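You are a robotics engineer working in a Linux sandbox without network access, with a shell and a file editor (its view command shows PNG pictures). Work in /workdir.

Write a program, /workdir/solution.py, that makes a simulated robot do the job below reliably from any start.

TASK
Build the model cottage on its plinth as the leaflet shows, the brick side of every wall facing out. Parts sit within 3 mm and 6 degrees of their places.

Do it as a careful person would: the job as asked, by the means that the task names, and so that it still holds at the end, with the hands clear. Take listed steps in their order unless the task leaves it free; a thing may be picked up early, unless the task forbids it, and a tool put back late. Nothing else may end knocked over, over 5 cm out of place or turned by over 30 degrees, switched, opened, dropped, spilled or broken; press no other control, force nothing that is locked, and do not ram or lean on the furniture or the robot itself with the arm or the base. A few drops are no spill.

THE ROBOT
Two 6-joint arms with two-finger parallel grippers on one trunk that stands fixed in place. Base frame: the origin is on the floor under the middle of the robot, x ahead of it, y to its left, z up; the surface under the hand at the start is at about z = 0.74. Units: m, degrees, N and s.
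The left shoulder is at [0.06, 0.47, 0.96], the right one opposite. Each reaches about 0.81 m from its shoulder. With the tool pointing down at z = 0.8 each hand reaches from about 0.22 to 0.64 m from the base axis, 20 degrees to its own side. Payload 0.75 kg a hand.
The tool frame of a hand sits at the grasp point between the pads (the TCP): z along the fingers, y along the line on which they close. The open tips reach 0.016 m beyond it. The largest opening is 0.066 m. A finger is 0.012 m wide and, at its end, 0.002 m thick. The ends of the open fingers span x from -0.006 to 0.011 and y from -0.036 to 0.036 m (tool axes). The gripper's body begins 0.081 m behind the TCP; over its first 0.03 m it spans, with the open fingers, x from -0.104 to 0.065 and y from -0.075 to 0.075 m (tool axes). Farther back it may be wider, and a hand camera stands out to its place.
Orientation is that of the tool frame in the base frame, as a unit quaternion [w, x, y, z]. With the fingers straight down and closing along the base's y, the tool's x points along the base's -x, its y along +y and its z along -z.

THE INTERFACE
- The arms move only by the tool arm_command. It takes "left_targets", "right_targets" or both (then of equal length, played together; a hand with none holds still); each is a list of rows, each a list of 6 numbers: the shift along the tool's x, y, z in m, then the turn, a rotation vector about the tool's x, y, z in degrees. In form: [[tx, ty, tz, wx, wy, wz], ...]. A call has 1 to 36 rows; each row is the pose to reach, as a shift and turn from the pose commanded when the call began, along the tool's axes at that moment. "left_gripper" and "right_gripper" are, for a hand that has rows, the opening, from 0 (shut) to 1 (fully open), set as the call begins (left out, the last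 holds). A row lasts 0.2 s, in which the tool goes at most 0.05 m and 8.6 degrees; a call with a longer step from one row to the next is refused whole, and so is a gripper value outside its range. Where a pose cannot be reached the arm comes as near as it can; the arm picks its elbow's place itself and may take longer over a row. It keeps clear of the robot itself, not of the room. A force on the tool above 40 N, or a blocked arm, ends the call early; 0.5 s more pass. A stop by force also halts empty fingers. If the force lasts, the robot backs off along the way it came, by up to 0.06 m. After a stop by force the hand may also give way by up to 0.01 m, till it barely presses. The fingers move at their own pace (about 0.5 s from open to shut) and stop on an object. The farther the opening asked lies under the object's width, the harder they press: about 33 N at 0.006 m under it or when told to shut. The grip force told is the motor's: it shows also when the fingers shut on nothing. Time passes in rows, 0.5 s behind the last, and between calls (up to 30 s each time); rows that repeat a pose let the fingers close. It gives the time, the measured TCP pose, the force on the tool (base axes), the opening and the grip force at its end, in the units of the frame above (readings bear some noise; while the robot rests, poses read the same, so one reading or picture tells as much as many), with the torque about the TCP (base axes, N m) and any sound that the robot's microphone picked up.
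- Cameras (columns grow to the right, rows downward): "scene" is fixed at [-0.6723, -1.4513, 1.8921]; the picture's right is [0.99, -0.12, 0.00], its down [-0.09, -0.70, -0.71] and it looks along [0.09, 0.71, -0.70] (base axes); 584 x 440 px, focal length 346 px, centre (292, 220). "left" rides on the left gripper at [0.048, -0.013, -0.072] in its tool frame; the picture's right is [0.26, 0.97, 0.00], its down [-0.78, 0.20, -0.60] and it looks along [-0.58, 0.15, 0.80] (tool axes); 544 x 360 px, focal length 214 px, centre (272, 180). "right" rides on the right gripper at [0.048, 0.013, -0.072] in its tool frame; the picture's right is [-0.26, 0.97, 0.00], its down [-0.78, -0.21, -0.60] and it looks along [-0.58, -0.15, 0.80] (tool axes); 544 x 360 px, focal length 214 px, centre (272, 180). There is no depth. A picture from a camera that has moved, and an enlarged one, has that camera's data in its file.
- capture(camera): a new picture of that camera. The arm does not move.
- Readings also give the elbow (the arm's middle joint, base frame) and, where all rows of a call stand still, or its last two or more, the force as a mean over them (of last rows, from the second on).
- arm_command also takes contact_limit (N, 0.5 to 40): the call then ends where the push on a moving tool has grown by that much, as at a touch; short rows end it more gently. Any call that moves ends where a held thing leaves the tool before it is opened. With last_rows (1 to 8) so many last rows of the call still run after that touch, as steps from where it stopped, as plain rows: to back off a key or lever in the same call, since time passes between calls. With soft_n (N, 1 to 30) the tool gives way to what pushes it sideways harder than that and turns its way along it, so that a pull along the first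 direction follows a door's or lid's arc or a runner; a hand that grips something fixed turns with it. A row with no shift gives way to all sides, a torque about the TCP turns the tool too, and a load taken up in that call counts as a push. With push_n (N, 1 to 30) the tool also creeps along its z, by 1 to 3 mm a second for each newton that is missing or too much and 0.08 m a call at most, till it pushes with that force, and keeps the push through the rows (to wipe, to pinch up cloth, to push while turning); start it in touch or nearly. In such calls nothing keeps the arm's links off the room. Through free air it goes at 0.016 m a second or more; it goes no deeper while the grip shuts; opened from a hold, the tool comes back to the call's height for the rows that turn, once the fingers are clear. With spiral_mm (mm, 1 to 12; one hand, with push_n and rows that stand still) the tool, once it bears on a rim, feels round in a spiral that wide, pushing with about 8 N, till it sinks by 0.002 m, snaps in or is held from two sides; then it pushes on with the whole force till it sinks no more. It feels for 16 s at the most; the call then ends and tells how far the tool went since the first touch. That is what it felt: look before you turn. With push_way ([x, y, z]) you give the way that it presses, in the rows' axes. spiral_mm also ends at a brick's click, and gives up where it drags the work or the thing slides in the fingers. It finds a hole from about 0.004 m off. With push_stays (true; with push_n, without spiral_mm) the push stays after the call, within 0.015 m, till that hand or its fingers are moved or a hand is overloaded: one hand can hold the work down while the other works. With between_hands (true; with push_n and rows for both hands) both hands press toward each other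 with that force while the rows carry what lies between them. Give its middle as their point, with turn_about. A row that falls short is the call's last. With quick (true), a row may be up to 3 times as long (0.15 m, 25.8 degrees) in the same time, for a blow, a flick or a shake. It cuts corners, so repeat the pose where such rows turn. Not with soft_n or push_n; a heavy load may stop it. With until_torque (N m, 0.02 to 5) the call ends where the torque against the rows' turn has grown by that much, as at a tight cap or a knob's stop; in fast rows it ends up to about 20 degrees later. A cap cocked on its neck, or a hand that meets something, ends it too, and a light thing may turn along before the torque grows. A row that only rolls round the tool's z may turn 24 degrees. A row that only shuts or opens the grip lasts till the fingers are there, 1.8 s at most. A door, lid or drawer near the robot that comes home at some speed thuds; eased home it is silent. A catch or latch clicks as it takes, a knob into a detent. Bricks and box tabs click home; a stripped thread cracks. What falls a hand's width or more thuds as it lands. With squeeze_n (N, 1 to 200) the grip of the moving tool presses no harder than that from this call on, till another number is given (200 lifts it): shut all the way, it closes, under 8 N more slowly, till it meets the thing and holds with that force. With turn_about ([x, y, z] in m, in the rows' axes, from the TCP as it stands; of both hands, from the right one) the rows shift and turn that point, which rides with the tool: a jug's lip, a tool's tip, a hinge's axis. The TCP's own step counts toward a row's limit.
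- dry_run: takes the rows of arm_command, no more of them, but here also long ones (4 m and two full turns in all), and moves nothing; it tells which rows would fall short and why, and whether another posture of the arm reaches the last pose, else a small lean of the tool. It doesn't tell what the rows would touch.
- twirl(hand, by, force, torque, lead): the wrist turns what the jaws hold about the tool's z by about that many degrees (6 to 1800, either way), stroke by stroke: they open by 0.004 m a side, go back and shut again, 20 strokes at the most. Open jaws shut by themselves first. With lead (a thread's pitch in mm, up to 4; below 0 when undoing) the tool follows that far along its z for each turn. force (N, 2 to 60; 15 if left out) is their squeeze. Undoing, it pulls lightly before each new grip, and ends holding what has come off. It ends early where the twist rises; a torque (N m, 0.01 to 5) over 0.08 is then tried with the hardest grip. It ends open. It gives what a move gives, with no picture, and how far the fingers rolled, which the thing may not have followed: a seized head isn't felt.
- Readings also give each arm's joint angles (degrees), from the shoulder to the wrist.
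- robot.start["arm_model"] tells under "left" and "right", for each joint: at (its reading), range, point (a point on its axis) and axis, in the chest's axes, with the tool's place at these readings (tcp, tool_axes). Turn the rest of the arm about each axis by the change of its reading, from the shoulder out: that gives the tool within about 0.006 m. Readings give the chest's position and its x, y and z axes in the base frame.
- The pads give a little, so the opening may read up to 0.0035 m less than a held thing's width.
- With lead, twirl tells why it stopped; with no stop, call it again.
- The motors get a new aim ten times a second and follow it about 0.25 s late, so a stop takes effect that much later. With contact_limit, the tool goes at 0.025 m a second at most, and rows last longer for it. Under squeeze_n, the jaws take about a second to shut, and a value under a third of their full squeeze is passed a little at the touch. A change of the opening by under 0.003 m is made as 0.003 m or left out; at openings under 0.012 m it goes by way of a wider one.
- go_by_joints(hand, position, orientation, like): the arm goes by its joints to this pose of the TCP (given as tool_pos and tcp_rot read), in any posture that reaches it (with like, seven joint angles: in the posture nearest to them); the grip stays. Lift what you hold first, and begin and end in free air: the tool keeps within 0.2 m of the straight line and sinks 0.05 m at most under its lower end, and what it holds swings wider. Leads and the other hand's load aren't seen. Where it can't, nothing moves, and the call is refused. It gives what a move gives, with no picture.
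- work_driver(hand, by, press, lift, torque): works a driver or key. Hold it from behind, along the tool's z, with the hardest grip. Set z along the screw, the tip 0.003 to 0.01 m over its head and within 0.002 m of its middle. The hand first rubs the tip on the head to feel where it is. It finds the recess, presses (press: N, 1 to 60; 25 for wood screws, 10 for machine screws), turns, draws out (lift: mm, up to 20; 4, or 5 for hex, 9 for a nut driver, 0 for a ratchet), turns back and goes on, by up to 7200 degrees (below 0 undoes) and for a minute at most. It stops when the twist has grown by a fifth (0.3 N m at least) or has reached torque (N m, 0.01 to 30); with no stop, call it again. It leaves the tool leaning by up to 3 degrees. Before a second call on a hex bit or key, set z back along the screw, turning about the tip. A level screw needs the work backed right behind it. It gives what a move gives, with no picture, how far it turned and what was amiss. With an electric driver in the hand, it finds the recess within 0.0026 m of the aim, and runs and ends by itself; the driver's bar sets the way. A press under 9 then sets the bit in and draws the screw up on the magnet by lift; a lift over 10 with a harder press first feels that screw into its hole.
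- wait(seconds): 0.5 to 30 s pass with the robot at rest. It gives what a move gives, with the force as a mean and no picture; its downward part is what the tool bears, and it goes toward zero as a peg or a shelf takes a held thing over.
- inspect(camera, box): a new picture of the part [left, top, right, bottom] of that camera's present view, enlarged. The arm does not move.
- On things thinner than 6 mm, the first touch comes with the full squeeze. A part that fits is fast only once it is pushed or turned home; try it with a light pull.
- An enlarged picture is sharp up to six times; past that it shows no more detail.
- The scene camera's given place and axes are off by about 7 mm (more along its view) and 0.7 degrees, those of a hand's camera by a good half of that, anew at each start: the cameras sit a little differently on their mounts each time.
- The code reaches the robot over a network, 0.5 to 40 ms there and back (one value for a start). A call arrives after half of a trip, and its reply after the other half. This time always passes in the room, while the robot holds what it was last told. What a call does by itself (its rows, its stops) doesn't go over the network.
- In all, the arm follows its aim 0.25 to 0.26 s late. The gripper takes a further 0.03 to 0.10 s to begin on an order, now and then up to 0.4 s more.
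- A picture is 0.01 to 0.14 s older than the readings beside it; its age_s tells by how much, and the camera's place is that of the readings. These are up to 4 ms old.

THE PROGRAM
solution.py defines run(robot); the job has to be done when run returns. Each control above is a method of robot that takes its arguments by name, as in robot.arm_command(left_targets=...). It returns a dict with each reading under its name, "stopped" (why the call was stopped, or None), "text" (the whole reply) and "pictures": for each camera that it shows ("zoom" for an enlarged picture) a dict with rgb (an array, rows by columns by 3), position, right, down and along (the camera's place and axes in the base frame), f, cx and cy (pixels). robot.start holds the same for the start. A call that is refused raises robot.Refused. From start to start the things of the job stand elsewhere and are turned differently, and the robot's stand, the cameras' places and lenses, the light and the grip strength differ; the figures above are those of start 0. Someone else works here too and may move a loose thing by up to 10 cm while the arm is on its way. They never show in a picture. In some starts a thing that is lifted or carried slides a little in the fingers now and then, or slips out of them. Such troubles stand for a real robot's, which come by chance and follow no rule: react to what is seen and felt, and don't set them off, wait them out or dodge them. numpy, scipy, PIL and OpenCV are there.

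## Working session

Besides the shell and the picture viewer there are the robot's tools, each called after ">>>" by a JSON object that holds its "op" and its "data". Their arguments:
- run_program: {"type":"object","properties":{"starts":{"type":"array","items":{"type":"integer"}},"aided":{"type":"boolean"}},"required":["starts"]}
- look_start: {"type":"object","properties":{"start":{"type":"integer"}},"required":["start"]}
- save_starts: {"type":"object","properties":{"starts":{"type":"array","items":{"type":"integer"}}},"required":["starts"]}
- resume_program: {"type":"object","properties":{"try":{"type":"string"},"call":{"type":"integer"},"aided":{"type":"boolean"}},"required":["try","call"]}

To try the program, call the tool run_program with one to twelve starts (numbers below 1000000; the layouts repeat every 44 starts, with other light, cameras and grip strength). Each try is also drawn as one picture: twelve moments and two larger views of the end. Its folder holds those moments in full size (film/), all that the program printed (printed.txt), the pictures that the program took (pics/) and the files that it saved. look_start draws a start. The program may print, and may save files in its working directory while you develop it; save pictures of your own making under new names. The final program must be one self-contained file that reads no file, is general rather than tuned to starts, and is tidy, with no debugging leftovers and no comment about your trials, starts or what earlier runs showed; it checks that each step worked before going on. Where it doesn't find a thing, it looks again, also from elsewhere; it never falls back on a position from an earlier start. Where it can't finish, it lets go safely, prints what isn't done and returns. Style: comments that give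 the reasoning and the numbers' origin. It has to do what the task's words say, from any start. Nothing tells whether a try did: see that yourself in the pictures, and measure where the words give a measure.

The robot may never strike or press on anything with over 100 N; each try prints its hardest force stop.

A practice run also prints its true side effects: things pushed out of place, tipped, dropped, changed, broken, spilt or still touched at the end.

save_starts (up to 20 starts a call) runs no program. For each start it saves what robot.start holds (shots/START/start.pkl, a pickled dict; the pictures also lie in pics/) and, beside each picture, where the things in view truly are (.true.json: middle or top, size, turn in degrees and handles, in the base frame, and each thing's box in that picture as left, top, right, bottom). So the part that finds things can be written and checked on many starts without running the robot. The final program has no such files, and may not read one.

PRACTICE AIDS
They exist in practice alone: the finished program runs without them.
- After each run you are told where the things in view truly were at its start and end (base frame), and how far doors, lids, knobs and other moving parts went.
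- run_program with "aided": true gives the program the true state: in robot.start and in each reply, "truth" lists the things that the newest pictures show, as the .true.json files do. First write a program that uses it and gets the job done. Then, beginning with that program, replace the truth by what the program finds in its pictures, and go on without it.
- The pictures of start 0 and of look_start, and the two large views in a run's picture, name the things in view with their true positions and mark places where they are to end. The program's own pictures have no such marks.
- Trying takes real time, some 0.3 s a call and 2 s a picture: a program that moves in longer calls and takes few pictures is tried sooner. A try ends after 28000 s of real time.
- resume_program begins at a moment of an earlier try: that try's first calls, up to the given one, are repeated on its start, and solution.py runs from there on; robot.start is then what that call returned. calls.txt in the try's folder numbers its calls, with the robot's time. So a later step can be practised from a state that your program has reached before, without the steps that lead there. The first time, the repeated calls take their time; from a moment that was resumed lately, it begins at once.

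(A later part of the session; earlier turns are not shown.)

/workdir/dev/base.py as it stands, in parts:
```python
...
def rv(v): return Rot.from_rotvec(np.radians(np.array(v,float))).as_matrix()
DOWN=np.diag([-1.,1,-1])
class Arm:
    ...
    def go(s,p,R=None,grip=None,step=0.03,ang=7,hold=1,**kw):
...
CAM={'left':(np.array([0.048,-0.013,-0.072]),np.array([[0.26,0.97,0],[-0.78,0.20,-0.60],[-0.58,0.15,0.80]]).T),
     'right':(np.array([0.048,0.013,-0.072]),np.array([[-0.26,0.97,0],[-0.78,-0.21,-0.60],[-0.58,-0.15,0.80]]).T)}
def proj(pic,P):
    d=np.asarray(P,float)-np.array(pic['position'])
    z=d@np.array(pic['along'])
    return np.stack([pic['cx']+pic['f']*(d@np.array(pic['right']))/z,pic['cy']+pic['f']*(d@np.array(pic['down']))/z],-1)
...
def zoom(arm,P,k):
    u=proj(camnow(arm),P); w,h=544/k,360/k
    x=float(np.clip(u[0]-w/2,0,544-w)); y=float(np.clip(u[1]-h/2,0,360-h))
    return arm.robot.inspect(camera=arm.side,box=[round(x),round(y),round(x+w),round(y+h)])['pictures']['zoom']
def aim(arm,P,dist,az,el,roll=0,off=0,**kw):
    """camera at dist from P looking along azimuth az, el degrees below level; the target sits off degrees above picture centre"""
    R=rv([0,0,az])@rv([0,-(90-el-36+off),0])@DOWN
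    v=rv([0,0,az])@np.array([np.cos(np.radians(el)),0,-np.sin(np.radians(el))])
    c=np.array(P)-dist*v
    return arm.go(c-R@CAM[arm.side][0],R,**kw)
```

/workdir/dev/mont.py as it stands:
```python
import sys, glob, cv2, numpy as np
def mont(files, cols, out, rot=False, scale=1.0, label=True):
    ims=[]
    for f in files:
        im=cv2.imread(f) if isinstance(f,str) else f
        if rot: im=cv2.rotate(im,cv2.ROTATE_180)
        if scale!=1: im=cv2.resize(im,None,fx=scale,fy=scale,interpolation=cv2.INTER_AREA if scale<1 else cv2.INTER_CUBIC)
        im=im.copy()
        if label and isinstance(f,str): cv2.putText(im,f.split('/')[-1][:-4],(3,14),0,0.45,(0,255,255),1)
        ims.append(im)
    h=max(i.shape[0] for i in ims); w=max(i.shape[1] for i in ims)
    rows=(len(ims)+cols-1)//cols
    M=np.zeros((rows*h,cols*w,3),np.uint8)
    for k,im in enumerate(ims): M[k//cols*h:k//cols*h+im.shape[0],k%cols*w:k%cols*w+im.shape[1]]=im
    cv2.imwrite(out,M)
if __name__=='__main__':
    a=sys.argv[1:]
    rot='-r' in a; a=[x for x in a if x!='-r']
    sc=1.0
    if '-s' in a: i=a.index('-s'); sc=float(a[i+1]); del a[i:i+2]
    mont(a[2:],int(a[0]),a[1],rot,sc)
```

View /tmp/m.png

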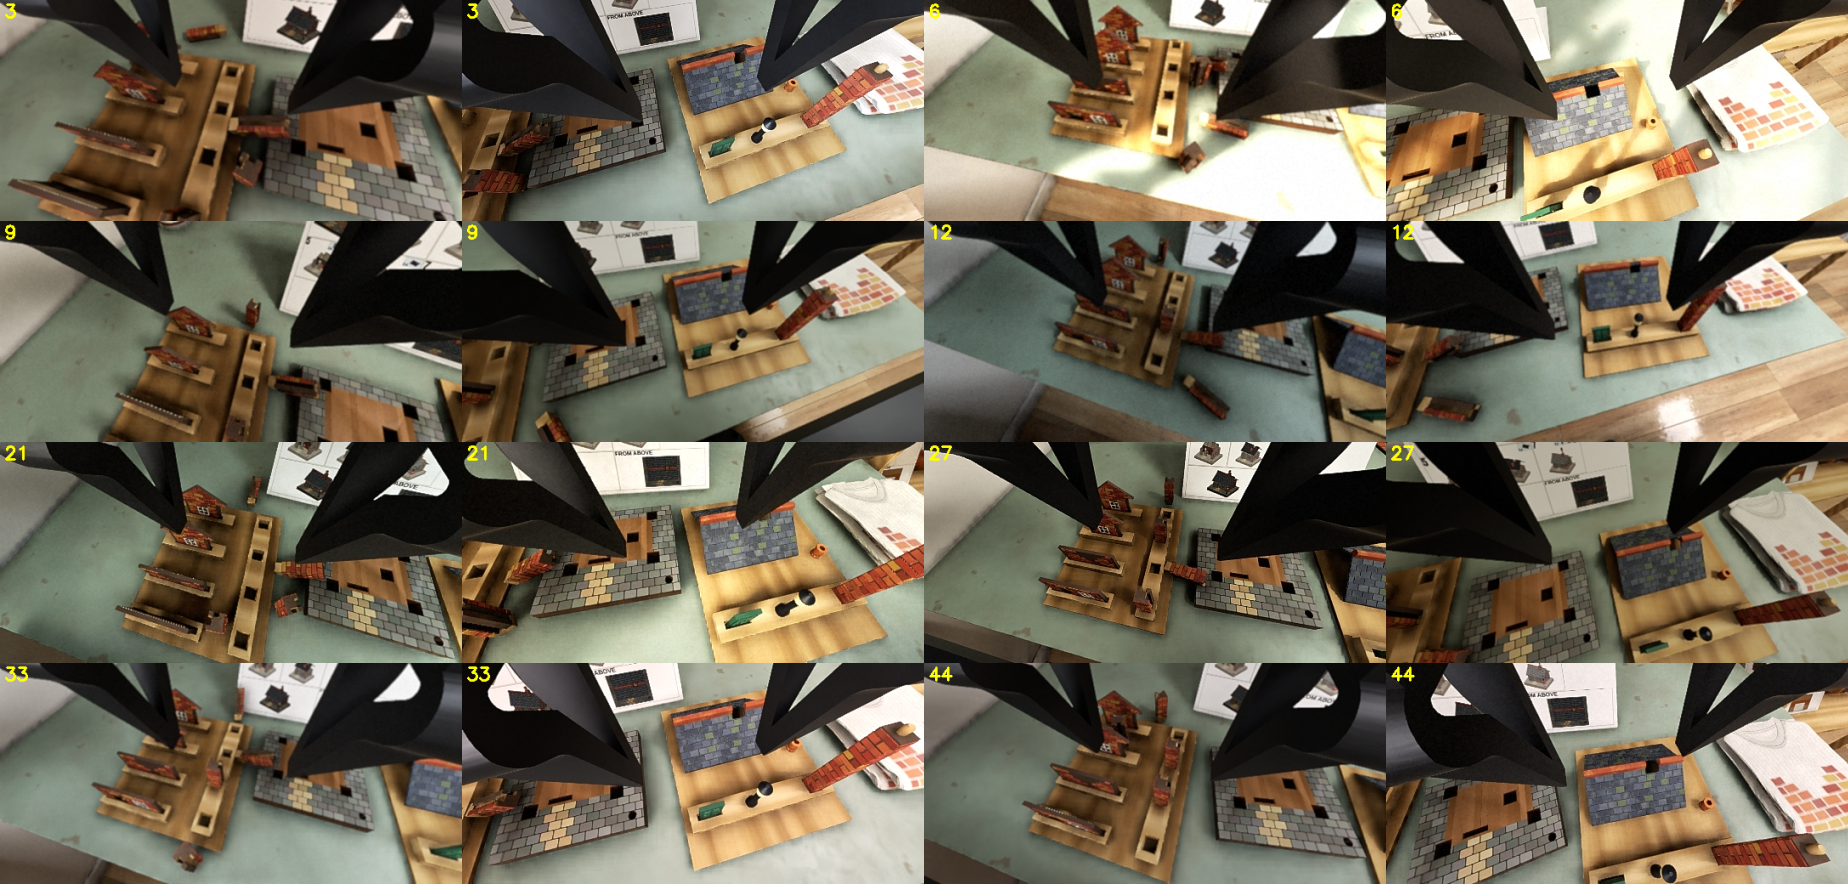

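```bash
cd /workdir; cat > solution.py <<'EOF'
import sys, os
sys.path.insert(0,'/workdir/dev')
from base import *
def run(robot):
    t0=time.time()
    L=Arm(robot,'left'); Rr=Arm(robot,'right')
    L.go([0.3,0.35,1.05],DOWN)
    P=np.array([0.441,-0.041,0.766])
    r=aim(Rr,P,0.26,0,85,off=22); print(r['text'])
    robot.capture(camera='right')
    zoom(Rr,P,2)
    for dx,dy in ((0.04,0.05),(0.04,-0.05),(-0.04,0.05),(-0.04,-0.05)):
        zoom(Rr,P+[dx,dy,0],4)
    print('t',time.time()-t0)
    P=np.array([0.459,-0.286,0.80])
    r=aim(Rr,P,0.24,0,85,off=22); print(r['text'])
    robot.capture(camera='right')
    zoom(Rr,P,2.2)
    zoom(Rr,[0.385,-0.405,0.76],6)
    Rr.go(Rr.p+[0,0,0.05])
    P=np.array([0.314,-0.29,0.80])
    r=aim(Rr,P,0.26,0,60,off=22); print(r['text'])
    robot.capture(camera='right')
    zoom(Rr,[0.316,-0.219,0.79],5)
    zoom(Rr,[0.314,-0.284,0.799],4)
    zoom(Rr,[0.312,-0.388,0.80],4)
    zoom(Rr,[0.312,-0.388,0.91],4)
    print('t',time.time()-t0)
EOF
```

```text
(no output)
```

>>> {"op": "run_program", "data": {"starts": [0], "aided": true}}

```text
start 0: the program ran to its end; ended at 11 s after 19 calls; force stops 0; side effects: none; picture: runs/008_start0/film.png
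truly, at the start (base frame, m): cottage plinth middle [0.441, -0.041, 0.753], turned -81.0 degrees; corner pier middle [0.471, 0.263, 0.791], turned -162.0 degrees; corner pier middle [0.374, 0.15, 0.794], turned -90.0 degrees; corner pier middle [0.446, 0.15, 0.794], turned -90.0 degrees; corner pier middle [0.573, 0.206, 0.783], turned 35.0 degrees; doorway wall middle [0.295, 0.283, 0.786], turned -90.0 degrees; weathered wall middle [0.36, 0.283, 0.786], turned -90.0 degrees; gable wall middle [0.435, 0.283, 0.81], turned -90.0 degrees; gable wall middle [0.51, 0.283, 0.81], turned -90.0 degrees; model door middle [0.316, -0.219, 0.79], turned -91.0 degrees; chimney stack middle [0.312, -0.388, 0.839], turned -91.0 degrees; model lamp post middle [0.314, -0.284, 0.799], turned -91.0 degrees; slate roof middle [0.459, -0.286, 0.784], turned -91.0 degrees; chimney pot middle [0.385, -0.405, 0.76], turned -91.0 degrees; wall parts board middle [0.41, 0.235, 0.755], turned -90.0 degrees; roof parts board middle [0.399, -0.305, 0.753], turned -91.0 degrees
truly, at the end (base frame, m): cottage plinth middle [0.441, -0.041, 0.753], turned -81.0 degrees; corner pier middle [0.471, 0.263, 0.791], turned -162.0 degrees; corner pier middle [0.374, 0.15, 0.794], turned -90.0 degrees; corner pier middle [0.446, 0.15, 0.794], turned -90.0 degrees; corner pier middle [0.573, 0.206, 0.783], turned 35.0 degrees; doorway wall middle [0.295, 0.283, 0.786], turned -90.0 degrees; weathered wall middle [0.36, 0.283, 0.786], turned -90.0 degrees; gable wall middle [0.435, 0.283, 0.81], turned -90.0 degrees; gable wall middle [0.51, 0.283, 0.81], turned -90.0 degrees; model door middle [0.316, -0.219, 0.79], turned -91.0 degrees; chimney stack middle [0.312, -0.388, 0.839], turned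 -91.0 degrees; model lamp post middle [0.314, -0.284, 0.799], turned -91.0 degrees; slate roof middle [0.459, -0.286, 0.784], turned -91.0 degrees; chimney pot middle [0.385, -0.405, 0.76], turned -91.0 degrees; roof parts board middle [0.399, -0.305, 0.753], turned -91.0 degrees; wall parts board middle [0.41, 0.235, 0.755], turned -90.0 degrees
4.6
left_tool_pos: [0.302, 0.349, 1.0483]
left_tcp_rot: [-0.004, -0.002, 1.0, -0.002]
left_ft_force: [3.2, -2.8, 0.8]
left_wrist_torque: [-0.06, -0.08, 0.01]
left_width: 0.0661
left_gripper_force: 0.1
left_joint angles: [26.3, -16.4, 0.0, 109.6, 0.4, 87.3, 26.4]
left_elbow: [0.035, 0.4821, 1.265]
right_tool_pos: [0.4379, -0.0658, 0.9606]
right_tcp_rot: [-0.067, -0.003, 0.998, 0.0]
right_ft_force: [-3.0, -3.1, -0.4]
right_wrist_torque: [0.1, -0.13, -0.02]
right_width: 0.0661
right_gripper_force: 0.0
right_joint angles: [45.0, 58.0, 0.0, 14.6, 5.9, 112.9, 46.7]
right_elbow: [0.2621, -0.2678, 1.069]
right hand out of reach, approached as far as the arm can: row 7 (row 7: the arm is stretched; short by 0.024 m and 1.0 degrees)
right joints allow a turn about the tool's z of: [120.0, -220.0]
chest position: [-0.0001, 0.0002, 0.9601]
chest axes: [[1.0, 0.0, 0.0], [0.0, 1.0, 0.0], [0.0, 0.0, 1.0]]
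t 7.208500623703003
t: 7.5
left_tool_pos: [0.3016, 0.3492, 1.0482]
left_tcp_rot: [-0.005, -0.002, 1.0, -0.002]
left_ft_force: [3.3, -2.3, -0.4]
left_wrist_torque: [-0.03, -0.08, -0.01]
left_width: 0.0661
left_gripper_force: 0.0
left_joint angles: [26.2, -16.5, 0.0, 109.6, 0.5, 87.3, 26.4]
left_elbow: [0.035, 0.4821, 1.265]
right_tool_pos: [0.4578, -0.3093, 0.9629]
right_tcp_rot: [-0.083, -0.001, 0.997, 0.0]
right_ft_force: [7.6, 2.5, 0.8]
right_wrist_torque: [0.03, 0.15, -0.02]
right_width: 0.0661
right_gripper_force: 0.0
right_joint angles: [20.5, 21.5, 0.0, 79.5, 3.3, 87.9, 20.0]
right_elbow: [0.2149, -0.4121, 1.217]
right joints allow a turn about the tool's z of: [150.0, -190.0]
chest position: [-0.0001, 0.0002, 0.9601]
chest axes: [[1.0, 0.0, 0.0], [0.0, 1.0, 0.0], [0.0, 0.0, 1.0]]
t: 11.2
left_tool_pos: [0.3011, 0.3493, 1.0484]
left_tcp_rot: [-0.005, -0.002, 1.0, -0.002]
left_ft_force: [2.6, -1.4, 1.1]
left_wrist_torque: [0.01, -0.1, 0.01]
left_width: 0.0661
left_gripper_force: 0.1
left_joint angles: [26.2, -16.5, 0.0, 109.7, 0.5, 87.3, 26.4]
left_elbow: [0.035, 0.4821, 1.265]
right_tool_pos: [0.2336, -0.3143, 0.977]
right_tcp_rot: [0.148, 0.0, 0.989, -0.002]
right_ft_force: [3.3, 3.4, 1.1]
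right_wrist_torque: [-0.07, 0.09, -0.05]
right_width: 0.0661
right_gripper_force: 0.0
right_joint angles: [53.6, -29.2, 0.0, 135.2, -15.2, 64.6, 59.0]
right_elbow: [0.004, -0.5461, 1.2512]
right joints allow a turn about the tool's z of: [110.0, -230.0]
chest position: [-0.0001, 0.0002, 0.9601]
chest axes: [[1.0, 0.0, 0.0], [0.0, 1.0, 0.0], [0.0, 0.0, 1.0]]
t 17.52075457572937
```

```bash
cd /workdir; R=$(ls -d runs/* | tail -1); grep -E '^t |right_tool|STOP' $R/printed.txt;  python3 dev/mont.py 3 /tmp/m.png -r $(ls $R/pics/*.png | grep -v /000_)
```

```text
right_tool_pos: [0.4379, -0.0658, 0.9606]
t 7.208500623703003
right_tool_pos: [0.4578, -0.3093, 0.9629]
right_tool_pos: [0.2336, -0.3143, 0.977]
t 17.52075457572937
```

View /tmp/m.png

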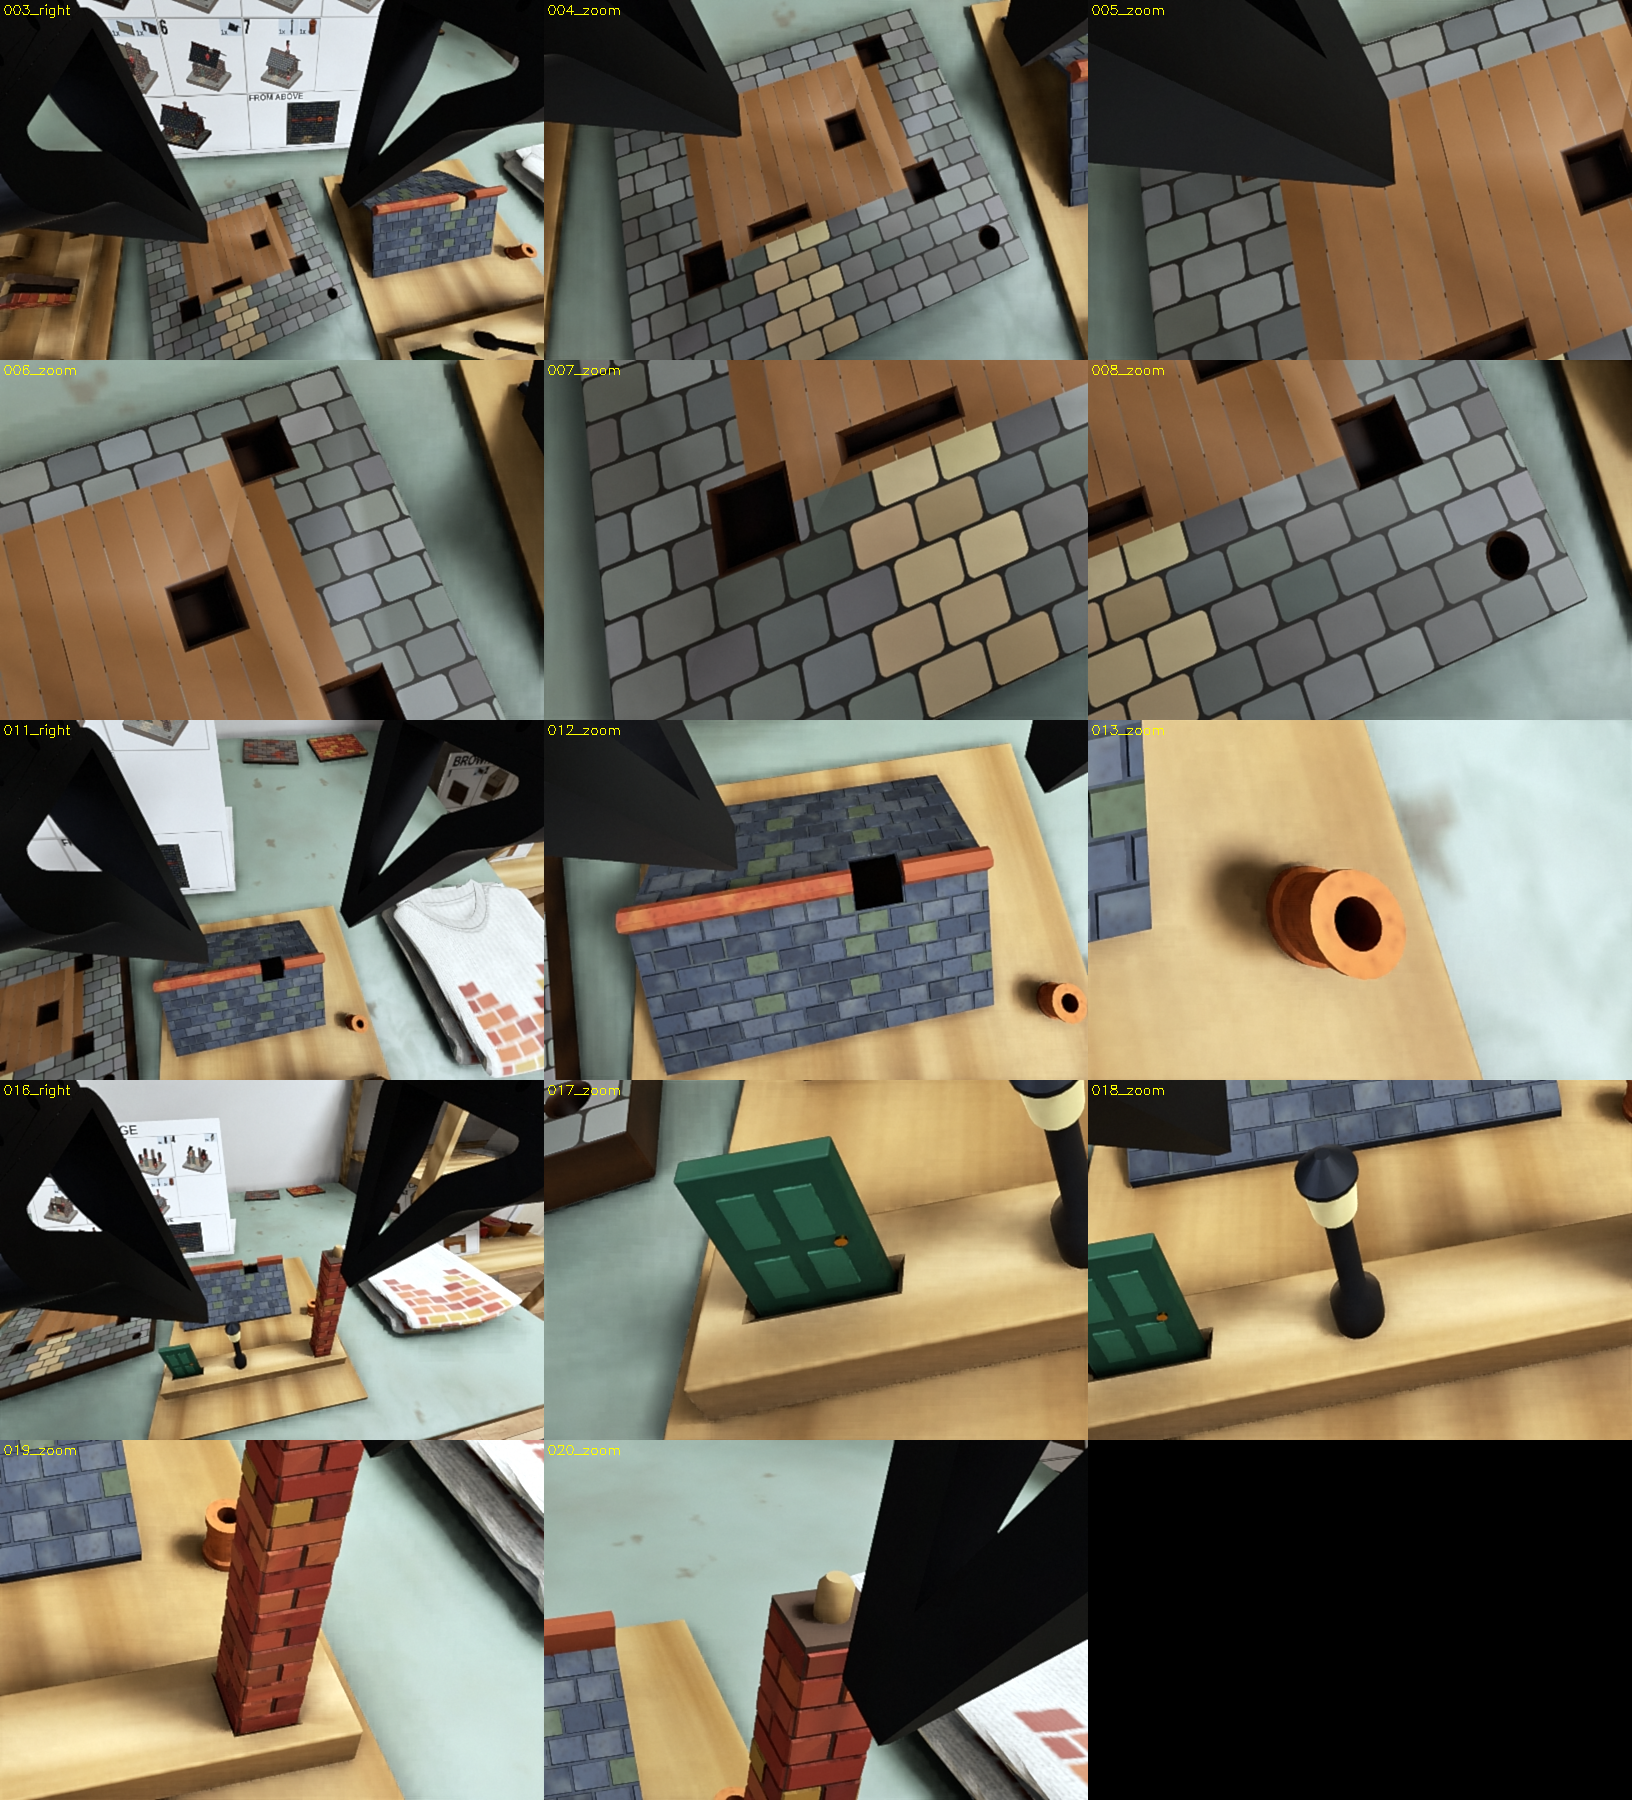

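```bash
cd /workdir; cat > solution.py <<'EOF'
import sys, os
sys.path.insert(0,'/workdir/dev')
from base import *
def run(robot):
    L=Arm(robot,'left'); Rr=Arm(robot,'right')
    Rr.go([0.3,-0.35,1.05],DOWN)
    P=np.array([0.41,0.15,0.83])
    r=aim(L,P,0.22,0,85,off=22)
    robot.capture(camera='left')
    zoom(L,[0.374,0.15,0.83],6)
    zoom(L,[0.446,0.15,0.83],6)
    zoom(L,[0.302,0.15,0.77],5)
    L.go(L.p+[0,0,0.05])
    r=aim(L,[0.44,0.25,0.80],0.3,0,88,off=22)
    robot.capture(camera='left')
    zoom(L,[0.33,0.283,0.79],3)
    zoom(L,[0.47,0.283,0.82],3)
    r=aim(L,[0.33,0.28,0.80],0.24,0,45,off=22)
    robot.capture(camera='left')
    zoom(L,[0.295,0.283,0.786],2.6)
    zoom(L,[0.36,0.283,0.80],3)
    zoom(L,[0.435,0.283,0.82],3.5)
    zoom(L,[0.374,0.15,0.80],4)
    L.go(L.p+[0,0,0.08])
    r=aim(L,[0.5,0.2,0.80],0.26,-70,45,off=22)
    robot.capture(camera='left')
    zoom(L,[0.573,0.206,0.783],4)
    zoom(L,[0.446,0.15,0.80],4)
    zoom(L,[0.51,0.283,0.82],2.5)
    L.go(L.p+[0,0,0.1])
    # the hands look at each other
    L.go([0.35,0.12,1.05],rv([0,0,0])@DOWN,grip=0.4)
    r=aim(Rr,[0.35,0.12,1.12],0.33,90,5,off=22); print(r['text'])
    robot.capture(camera='right')
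    zoom(Rr,[0.35,0.12,1.12],2)
    L.go([0.35,0.12,1.05],rv([0,0,-90])@DOWN,grip=0.4)
    zoom(Rr,[0.35,0.12,1.12],2)
    L.go([0.35,0.12,1.05],rv([0,0,-90])@DOWN,grip=1,hold=4)
    zoom(Rr,[0.35,0.12,1.12],2)
EOF
```

```text
(no output)
```

>>> {"op": "run_program", "data": {"starts": [0], "aided": true}}

```text
start 0: the program ran to its end; ended at 28 s after 32 calls; force stops 0; side effects: none; picture: runs/009_start0/film.png
truly, at the start (base frame, m): cottage plinth middle [0.441, -0.041, 0.753], turned -81.0 degrees; corner pier middle [0.471, 0.263, 0.791], turned -162.0 degrees; corner pier middle [0.374, 0.15, 0.794], turned -90.0 degrees; corner pier middle [0.446, 0.15, 0.794], turned -90.0 degrees; corner pier middle [0.573, 0.206, 0.783], turned 35.0 degrees; doorway wall middle [0.295, 0.283, 0.786], turned -90.0 degrees; weathered wall middle [0.36, 0.283, 0.786], turned -90.0 degrees; gable wall middle [0.435, 0.283, 0.81], turned -90.0 degrees; gable wall middle [0.51, 0.283, 0.81], turned -90.0 degrees; model door middle [0.316, -0.219, 0.79], turned -91.0 degrees; chimney stack middle [0.312, -0.388, 0.839], turned -91.0 degrees; model lamp post middle [0.314, -0.284, 0.799], turned -91.0 degrees; slate roof middle [0.459, -0.286, 0.784], turned -91.0 degrees; chimney pot middle [0.385, -0.405, 0.76], turned -91.0 degrees; wall parts board middle [0.41, 0.235, 0.755], turned -90.0 degrees; roof parts board middle [0.399, -0.305, 0.753], turned -91.0 degrees
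truly, at the end (base frame, m): cottage plinth middle [0.441, -0.041, 0.753], turned -81.0 degrees; corner pier middle [0.471, 0.263, 0.791], turned -162.0 degrees; corner pier middle [0.374, 0.15, 0.794], turned -90.0 degrees; corner pier middle [0.446, 0.15, 0.794], turned -90.0 degrees; corner pier middle [0.573, 0.206, 0.783], turned 35.0 degrees; doorway wall middle [0.295, 0.283, 0.786], turned -90.0 degrees; weathered wall middle [0.36, 0.283, 0.786], turned -90.0 degrees; gable wall middle [0.435, 0.283, 0.81], turned -90.0 degrees; gable wall middle [0.51, 0.283, 0.81], turned -90.0 degrees; model door middle [0.316, -0.219, 0.79], turned -91.0 degrees; chimney stack middle [0.312, -0.388, 0.839], turned -91.0 degrees; model lamp post middle [0.314, -0.284, 0.799], turned -91.0 degrees; slate roof middle [0.459, -0.286, 0.784], turned -91.0 degrees; wall parts board middle [0.41, 0.235, 0.755], turned -90.0 degrees
t: 22.2
left_tool_pos: [0.3488, 0.1215, 1.0541]
left_tcp_rot: [0.004, 0.001, 1.0, -0.003]
left_ft_force: [-2.9, 4.5, -2.6]
left_wrist_torque: [-0.09, -0.08, 0.01]
left_width: 0.0261
left_gripper_force: 0.2
left_joint angles: [50.4, 18.7, 0.0, 65.8, 0.0, 95.1, 50.3]
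left_elbow: [0.157, 0.353, 1.2249]
right_tool_pos: [0.3613, -0.1292, 1.1717]
right_tcp_rot: [0.412, -0.575, 0.577, 0.409]
right_ft_force: [-5.0, -2.4, -2.0]
right_wrist_torque: [-0.03, -0.07, -0.17]
right_width: 0.0661
right_gripper_force: 0.0
right_joint angles: [26.9, -4.2, 0.0, 99.3, 71.2, 62.6, -86.1]
right_elbow: [0.093, -0.4532, 1.2641]
right joints allow a turn about the tool's z of: [260.0, -90.0]
chest position: [-0.0001, 0.0002, 0.9601]
chest axes: [[1.0, 0.0, 0.0], [0.0, 1.0, 0.0], [0.0, 0.0, 1.0]]
```

```bash
cd /workdir; R=$(ls -d runs/* | tail -1); grep -E '^t |right_tool|STOP|reach' $R/printed.txt;  python3 dev/mont.py 3 /tmp/m.png -r $(ls $R/pics/*.png | grep -v /000_ | grep zoom | head -12);  python3 dev/mont.py 2 /tmp/m2.png -r $(ls $R/pics/*.png | tail -4)
```

```text
right_tool_pos: [0.3613, -0.1292, 1.1717]
```

View /tmp/m.png

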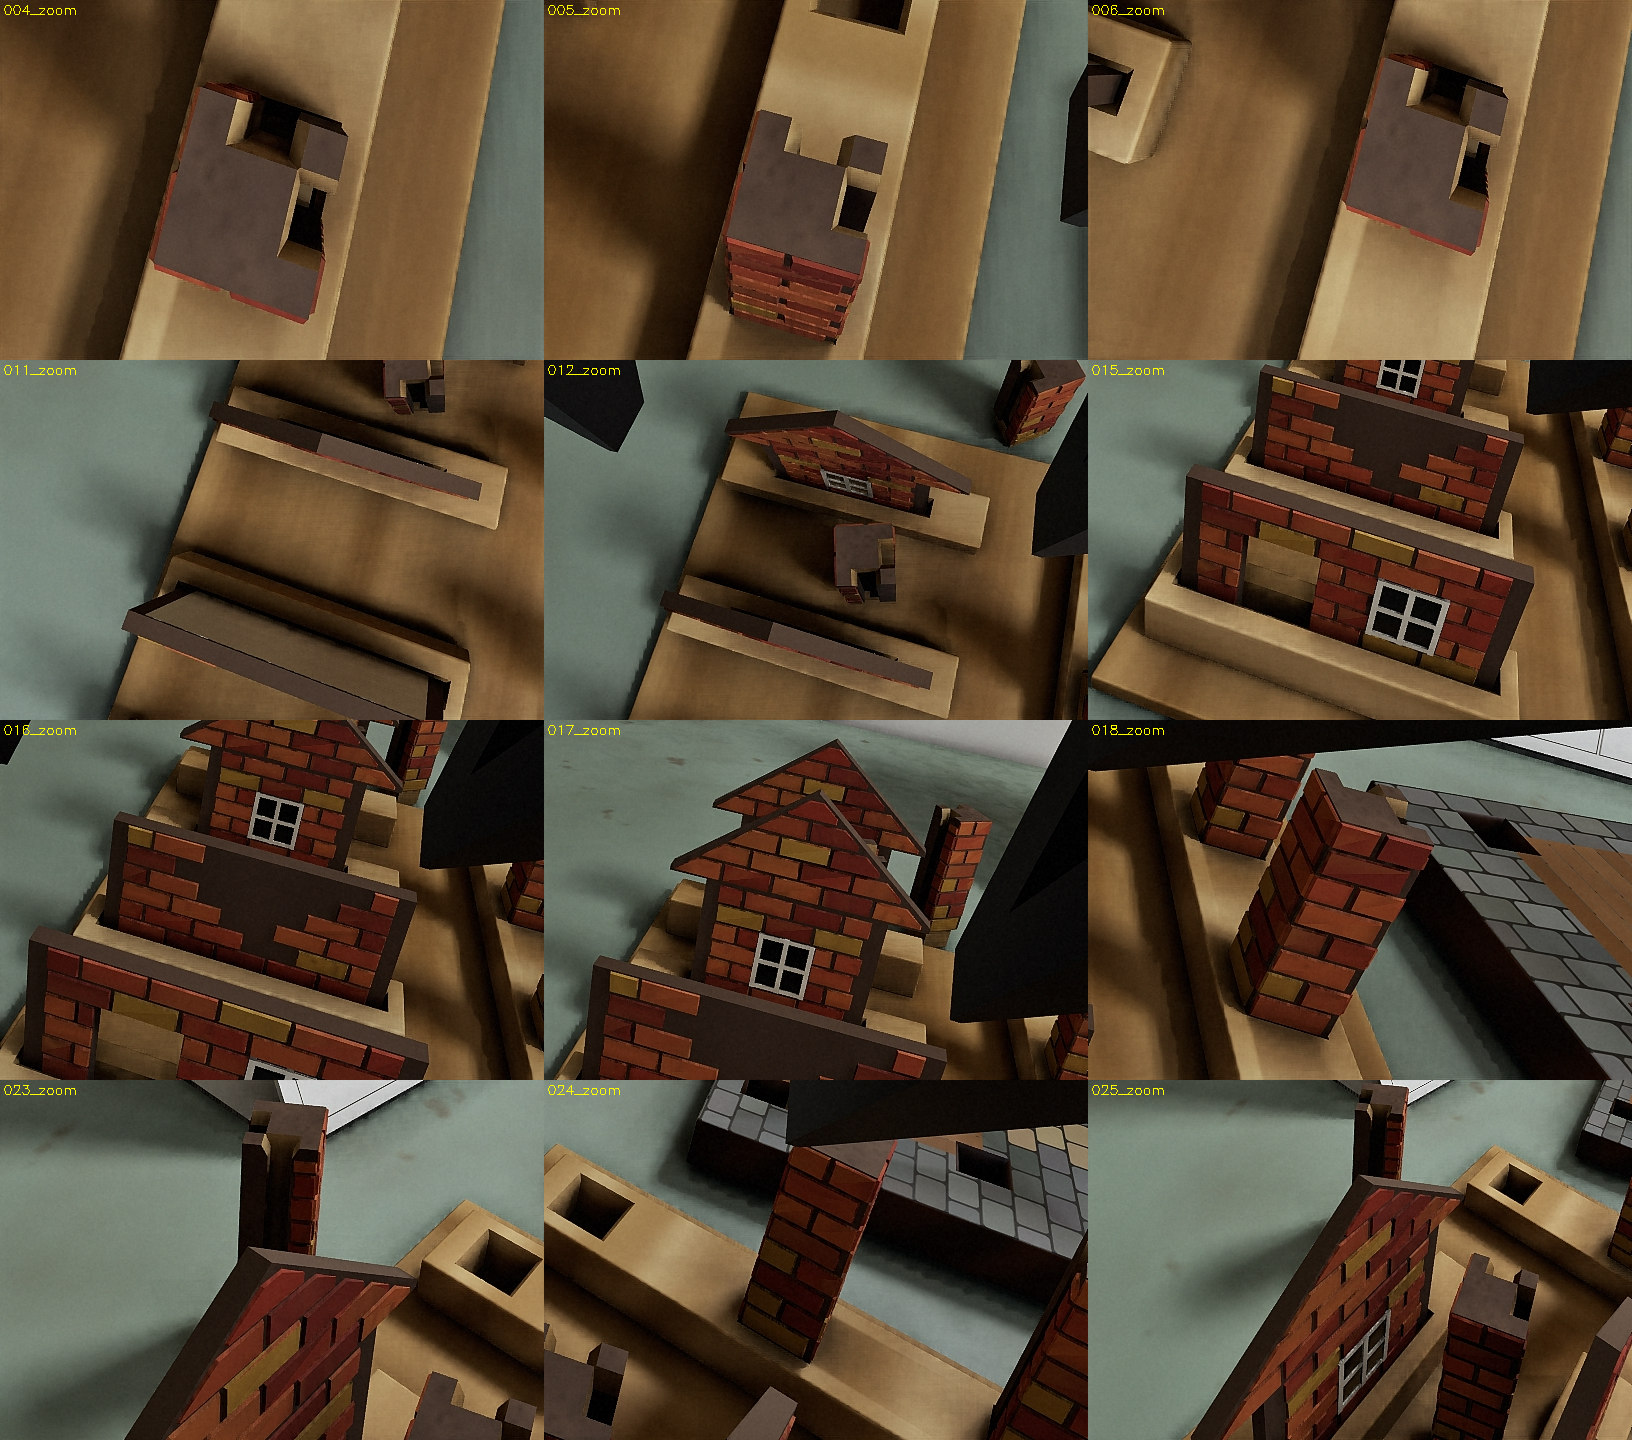

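View /tmp/m2.png

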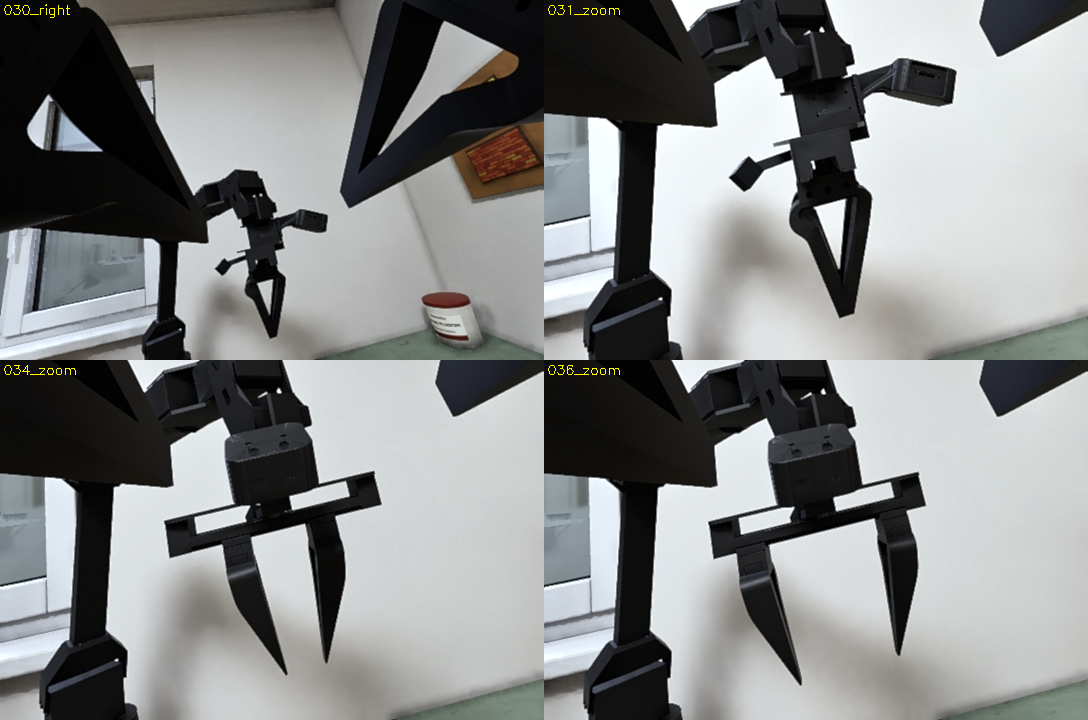

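```bash
cd /workdir; cat > solution.py <<'EOF'
import sys, os
sys.path.insert(0,'/workdir/dev')
from base import *
def run(robot):
    L=Arm(robot,'left'); Rr=Arm(robot,'right')
    T={t['name']:t for t in robot.start['truth']}
    P=np.array(T['cottage plinth']['centre'])+[0,0,0.013]
    rng=np.random.default_rng(1); log=[]
    for A,B,s in ((L,Rr,1),(Rr,L,-1)):
        B.go([0.25,-0.42*s,1.1],DOWN)
        for i in range(26):
            for k in range(200):
                az=-s*rng.uniform(-35,100); el=rng.uniform(35,85); dist=rng.uniform(0.24,0.38); off=rng.uniform(14,24)
                R=rv([0,0,az])@rv([0,-(90-el-36+off),0])@DOWN@rv([0,0,rng.uniform(-1,1)*25])
                c,C=CAM[A.side]; v=R@C@rv([off,0,0])@[0,0,1]
                p=P-dist*v-R@c; w=p-0.2*R[:,2]
                if np.linalg.norm(w-[0.06,0.47*s,0.96])<0.58 and p[2]>0.93 and w[2]>1.03 and w[0]>0.2 and p[1]*s>-0.1: break
            r=A.go(p,R,hold=2)
            pic=zoom(A,P,2.0)
            log.append(dict(side=A.side,cmd=(A.p.copy(),A.R.copy()),read={k:v for k,v in r.items() if k not in('pictures','truth')},pic=pic))
        A.go([0.25,0.42*s,1.1],DOWN)
    pickle.dump(dict(start=robot.start,log=log),open('cal.pkl','wb'))
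EOF
```

```text
(no output)
```

>>> {"op": "run_program", "data": {"starts": [30,24], "aided": true}}

```text
start 30: the program ran to its end; ended at 120 s after 108 calls; force stops 0; side effects: none; picture: runs/010_start30/film.png
truly, at the start (base frame, m): cottage plinth middle [0.428, 0.009, 0.753], turned -82.0 degrees; corner pier middle [0.301, 0.205, 0.794], turned -90.0 degrees; corner pier middle [0.373, 0.205, 0.794], turned -90.0 degrees; corner pier middle [0.445, 0.205, 0.794], turned -90.0 degrees; corner pier middle [0.576, 0.199, 0.783], turned 176.0 degrees; doorway wall middle [0.294, 0.338, 0.786], turned -90.0 degrees; weathered wall middle [0.359, 0.338, 0.786], turned -90.0 degrees; gable wall middle [0.434, 0.338, 0.81], turned -90.0 degrees; gable wall middle [0.509, 0.337, 0.81], turned -90.0 degrees; model door middle [0.332, -0.167, 0.79], turned -93.0 degrees; chimney stack middle [0.324, -0.337, 0.839], turned -93.0 degrees; model lamp post middle [0.329, -0.232, 0.799], turned -93.0 degrees; slate roof middle [0.474, -0.239, 0.784], turned -93.0 degrees; chimney pot middle [0.396, -0.356, 0.76], turned -93.0 degrees; wall parts board middle [0.409, 0.29, 0.755], turned -90.0 degrees; roof parts board middle [0.413, -0.256, 0.753], turned -93.0 degrees
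truly, at the end (base frame, m): cottage plinth middle [0.428, 0.009, 0.753], turned -82.0 degrees; corner pier middle [0.301, 0.205, 0.794], turned -90.0 degrees; corner pier middle [0.373, 0.205, 0.794], turned -90.0 degrees; corner pier middle [0.445, 0.205, 0.794], turned -90.0 degrees; corner pier middle [0.576, 0.199, 0.783], turned 176.0 degrees; doorway wall middle [0.294, 0.338, 0.786], turned -90.0 degrees; weathered wall middle [0.359, 0.338, 0.786], turned -90.0 degrees; gable wall middle [0.434, 0.338, 0.81], turned -90.0 degrees; gable wall middle [0.509, 0.337, 0.81], turned -90.0 degrees; model door middle [0.332, -0.167, 0.79], turned -93.0 degrees; chimney stack middle [0.324, -0.337, 0.839], turned -93.0 degrees; model lamp post middle [0.329, -0.232, 0.799], turned -93.0 degrees; slate roof middle [0.474, -0.239, 0.784], turned -93.0 degrees; chimney pot middle [0.396, -0.356, 0.76], turned -93.0 degrees; folded t-shirt middle [0.42, -0.563, 0.771], turned -89.0 degrees; wall parts board middle [0.409, 0.29, 0.755], turned -90.0 degrees

start 24: the program ran to its end; ended at 126 s after 108 calls; force stops 0; side effects: none; picture: runs/010_start24/film.png
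truly, at the start (base frame, m): cottage plinth middle [0.399, 0.027, 0.753], turned -87.0 degrees; corner pier middle [0.302, 0.2, 0.794], turned -90.0 degrees; corner pier middle [0.374, 0.2, 0.794], turned -90.0 degrees; corner pier middle [0.446, 0.2, 0.794], turned -90.0 degrees; corner pier middle [0.629, 0.269, 0.752], turned -99.0 degrees; doorway wall middle [0.295, 0.333, 0.786], turned -90.0 degrees; weathered wall middle [0.36, 0.333, 0.786], turned -90.0 degrees; gable wall middle [0.435, 0.333, 0.81], turned -90.0 degrees; gable wall middle [0.51, 0.333, 0.81], turned -90.0 degrees; model door middle [0.307, -0.17, 0.79], turned -91.0 degrees; chimney stack middle [0.304, -0.34, 0.839], turned -91.0 degrees; model lamp post middle [0.306, -0.235, 0.799], turned -91.0 degrees; slate roof middle [0.451, -0.237, 0.784], turned -91.0 degrees; chimney pot middle [0.377, -0.356, 0.76], turned -91.0 degrees; wall parts board middle [0.41, 0.285, 0.755], turned -90.0 degrees; roof parts board middle [0.391, -0.256, 0.753], turned -91.0 degrees
truly, at the end (base frame, m): cottage plinth middle [0.399, 0.027, 0.753], turned -87.0 degrees; corner pier middle [0.302, 0.2, 0.794], turned -90.0 degrees; corner pier middle [0.374, 0.2, 0.794], turned -90.0 degrees; corner pier middle [0.446, 0.2, 0.794], turned -90.0 degrees; corner pier middle [0.629, 0.269, 0.752], turned -99.0 degrees; doorway wall middle [0.295, 0.333, 0.786], turned -90.0 degrees; weathered wall middle [0.36, 0.333, 0.786], turned -90.0 degrees; gable wall middle [0.435, 0.333, 0.81], turned -90.0 degrees; gable wall middle [0.51, 0.333, 0.81], turned -90.0 degrees; model door middle [0.307, -0.17, 0.79], turned -91.0 degrees; chimney stack middle [0.304, -0.34, 0.839], turned -91.0 degrees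; model lamp post middle [0.306, -0.235, 0.799], turned -91.0 degrees; slate roof middle [0.451, -0.237, 0.784], turned -91.0 degrees; chimney pot middle [0.377, -0.356, 0.76], turned -91.0 degrees; folded t-shirt middle [0.42, -0.563, 0.771], turned -89.0 degrees; roof parts board middle [0.391, -0.256, 0.753], turned -91.0 degrees
```

```bash
cd /workdir; ls -d runs/*; R=$(ls -d runs/*start30 | tail -1); cat $R/printed.txt | head;  python3 dev/mont.py 6 /tmp/m.png -s 0.5 -r $(ls $R/pics/*.png | grep -v /000_ | sed -n '1,12p;27,38p')
```

```text
runs/002_start1
runs/005_start0
runs/006_start0
runs/007_start0
runs/008_start0
runs/009_start0
runs/010_start24
runs/010_start30
```

View /tmp/m.png

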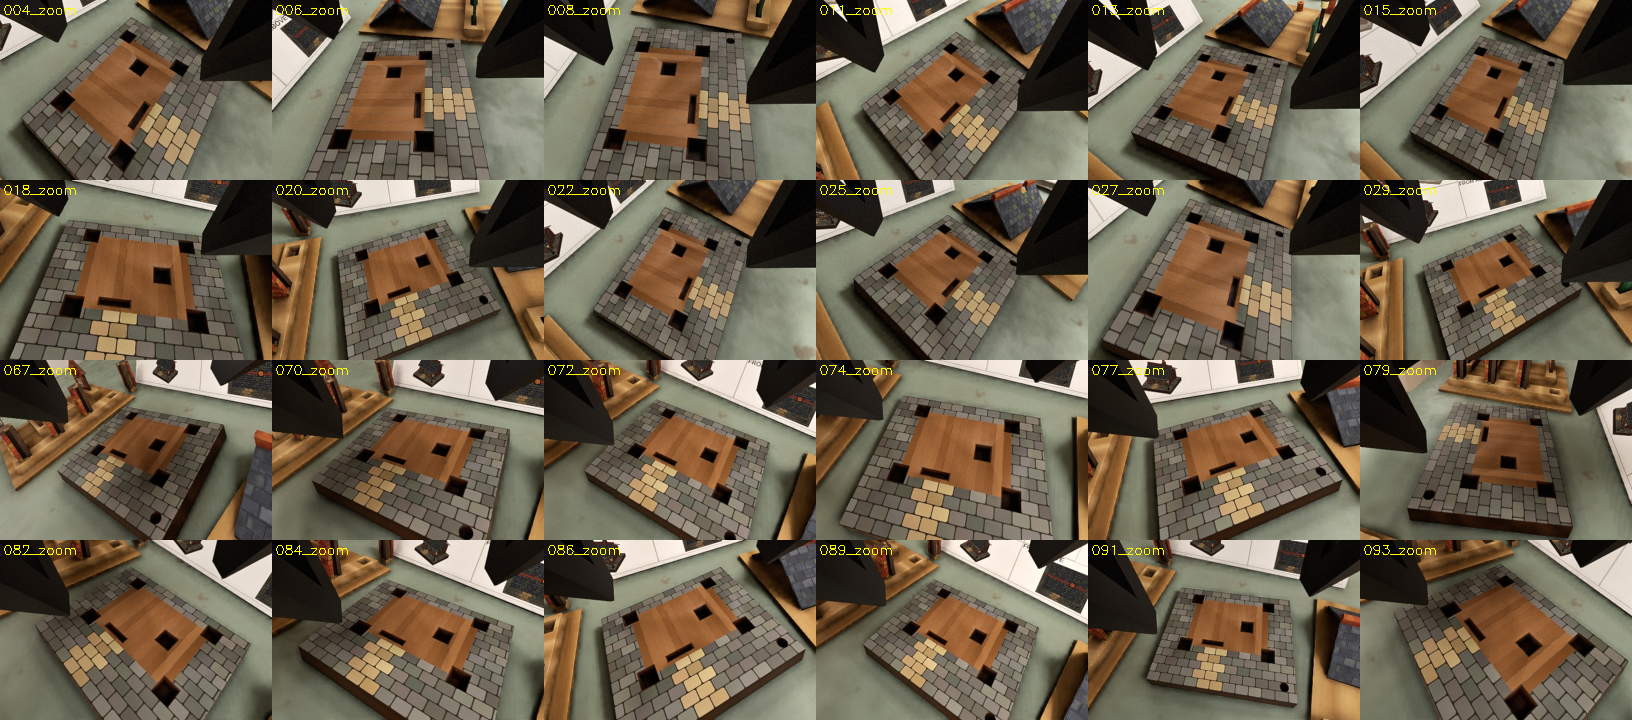

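```bash
cd /workdir; cat > dev/t1.py <<'EOF'
import sys; sys.path.insert(0,'/workdir/dev')
from base import *
import cv2
from mont import mont
D=pickle.load(open('runs/010_start30/cal.pkl','rb'))
T={t['name']:t for t in D['start']['truth']}; t=T['cottage plinth']
R=rv([0,0,t['yaw']]); c=np.array(t['centre'])+[0,0,0.013]
S=3000; W,H=780,660
def plane(u,v): return np.stack([(u-W/2)/S,(H/2-v)/S,0*u],-1)@R.T+c
ims=[]
for i in (7,11,27,36,33,40):
    pic=D['log'][i]['pic']
    u,v=np.meshgrid(np.arange(W)+.5,np.arange(H)+.5)
    m=(proj(pic,plane(u,v))-.5).astype(np.float32)
    im=cv2.remap(pic['rgb'][:,:,::-1],m,None,cv2.INTER_CUBIC)
    cv2.rectangle(im,(int(W/2-.105*S),int(H/2-.086*S)),(int(W/2+.105*S),int(H/2+.086*S)),(0,255,255),1)
    ims.append(im)
mont(ims,3,'/tmp/m.png',scale=0.6)
EOF
python3 dev/t1.py
```

```text
(no output)
```

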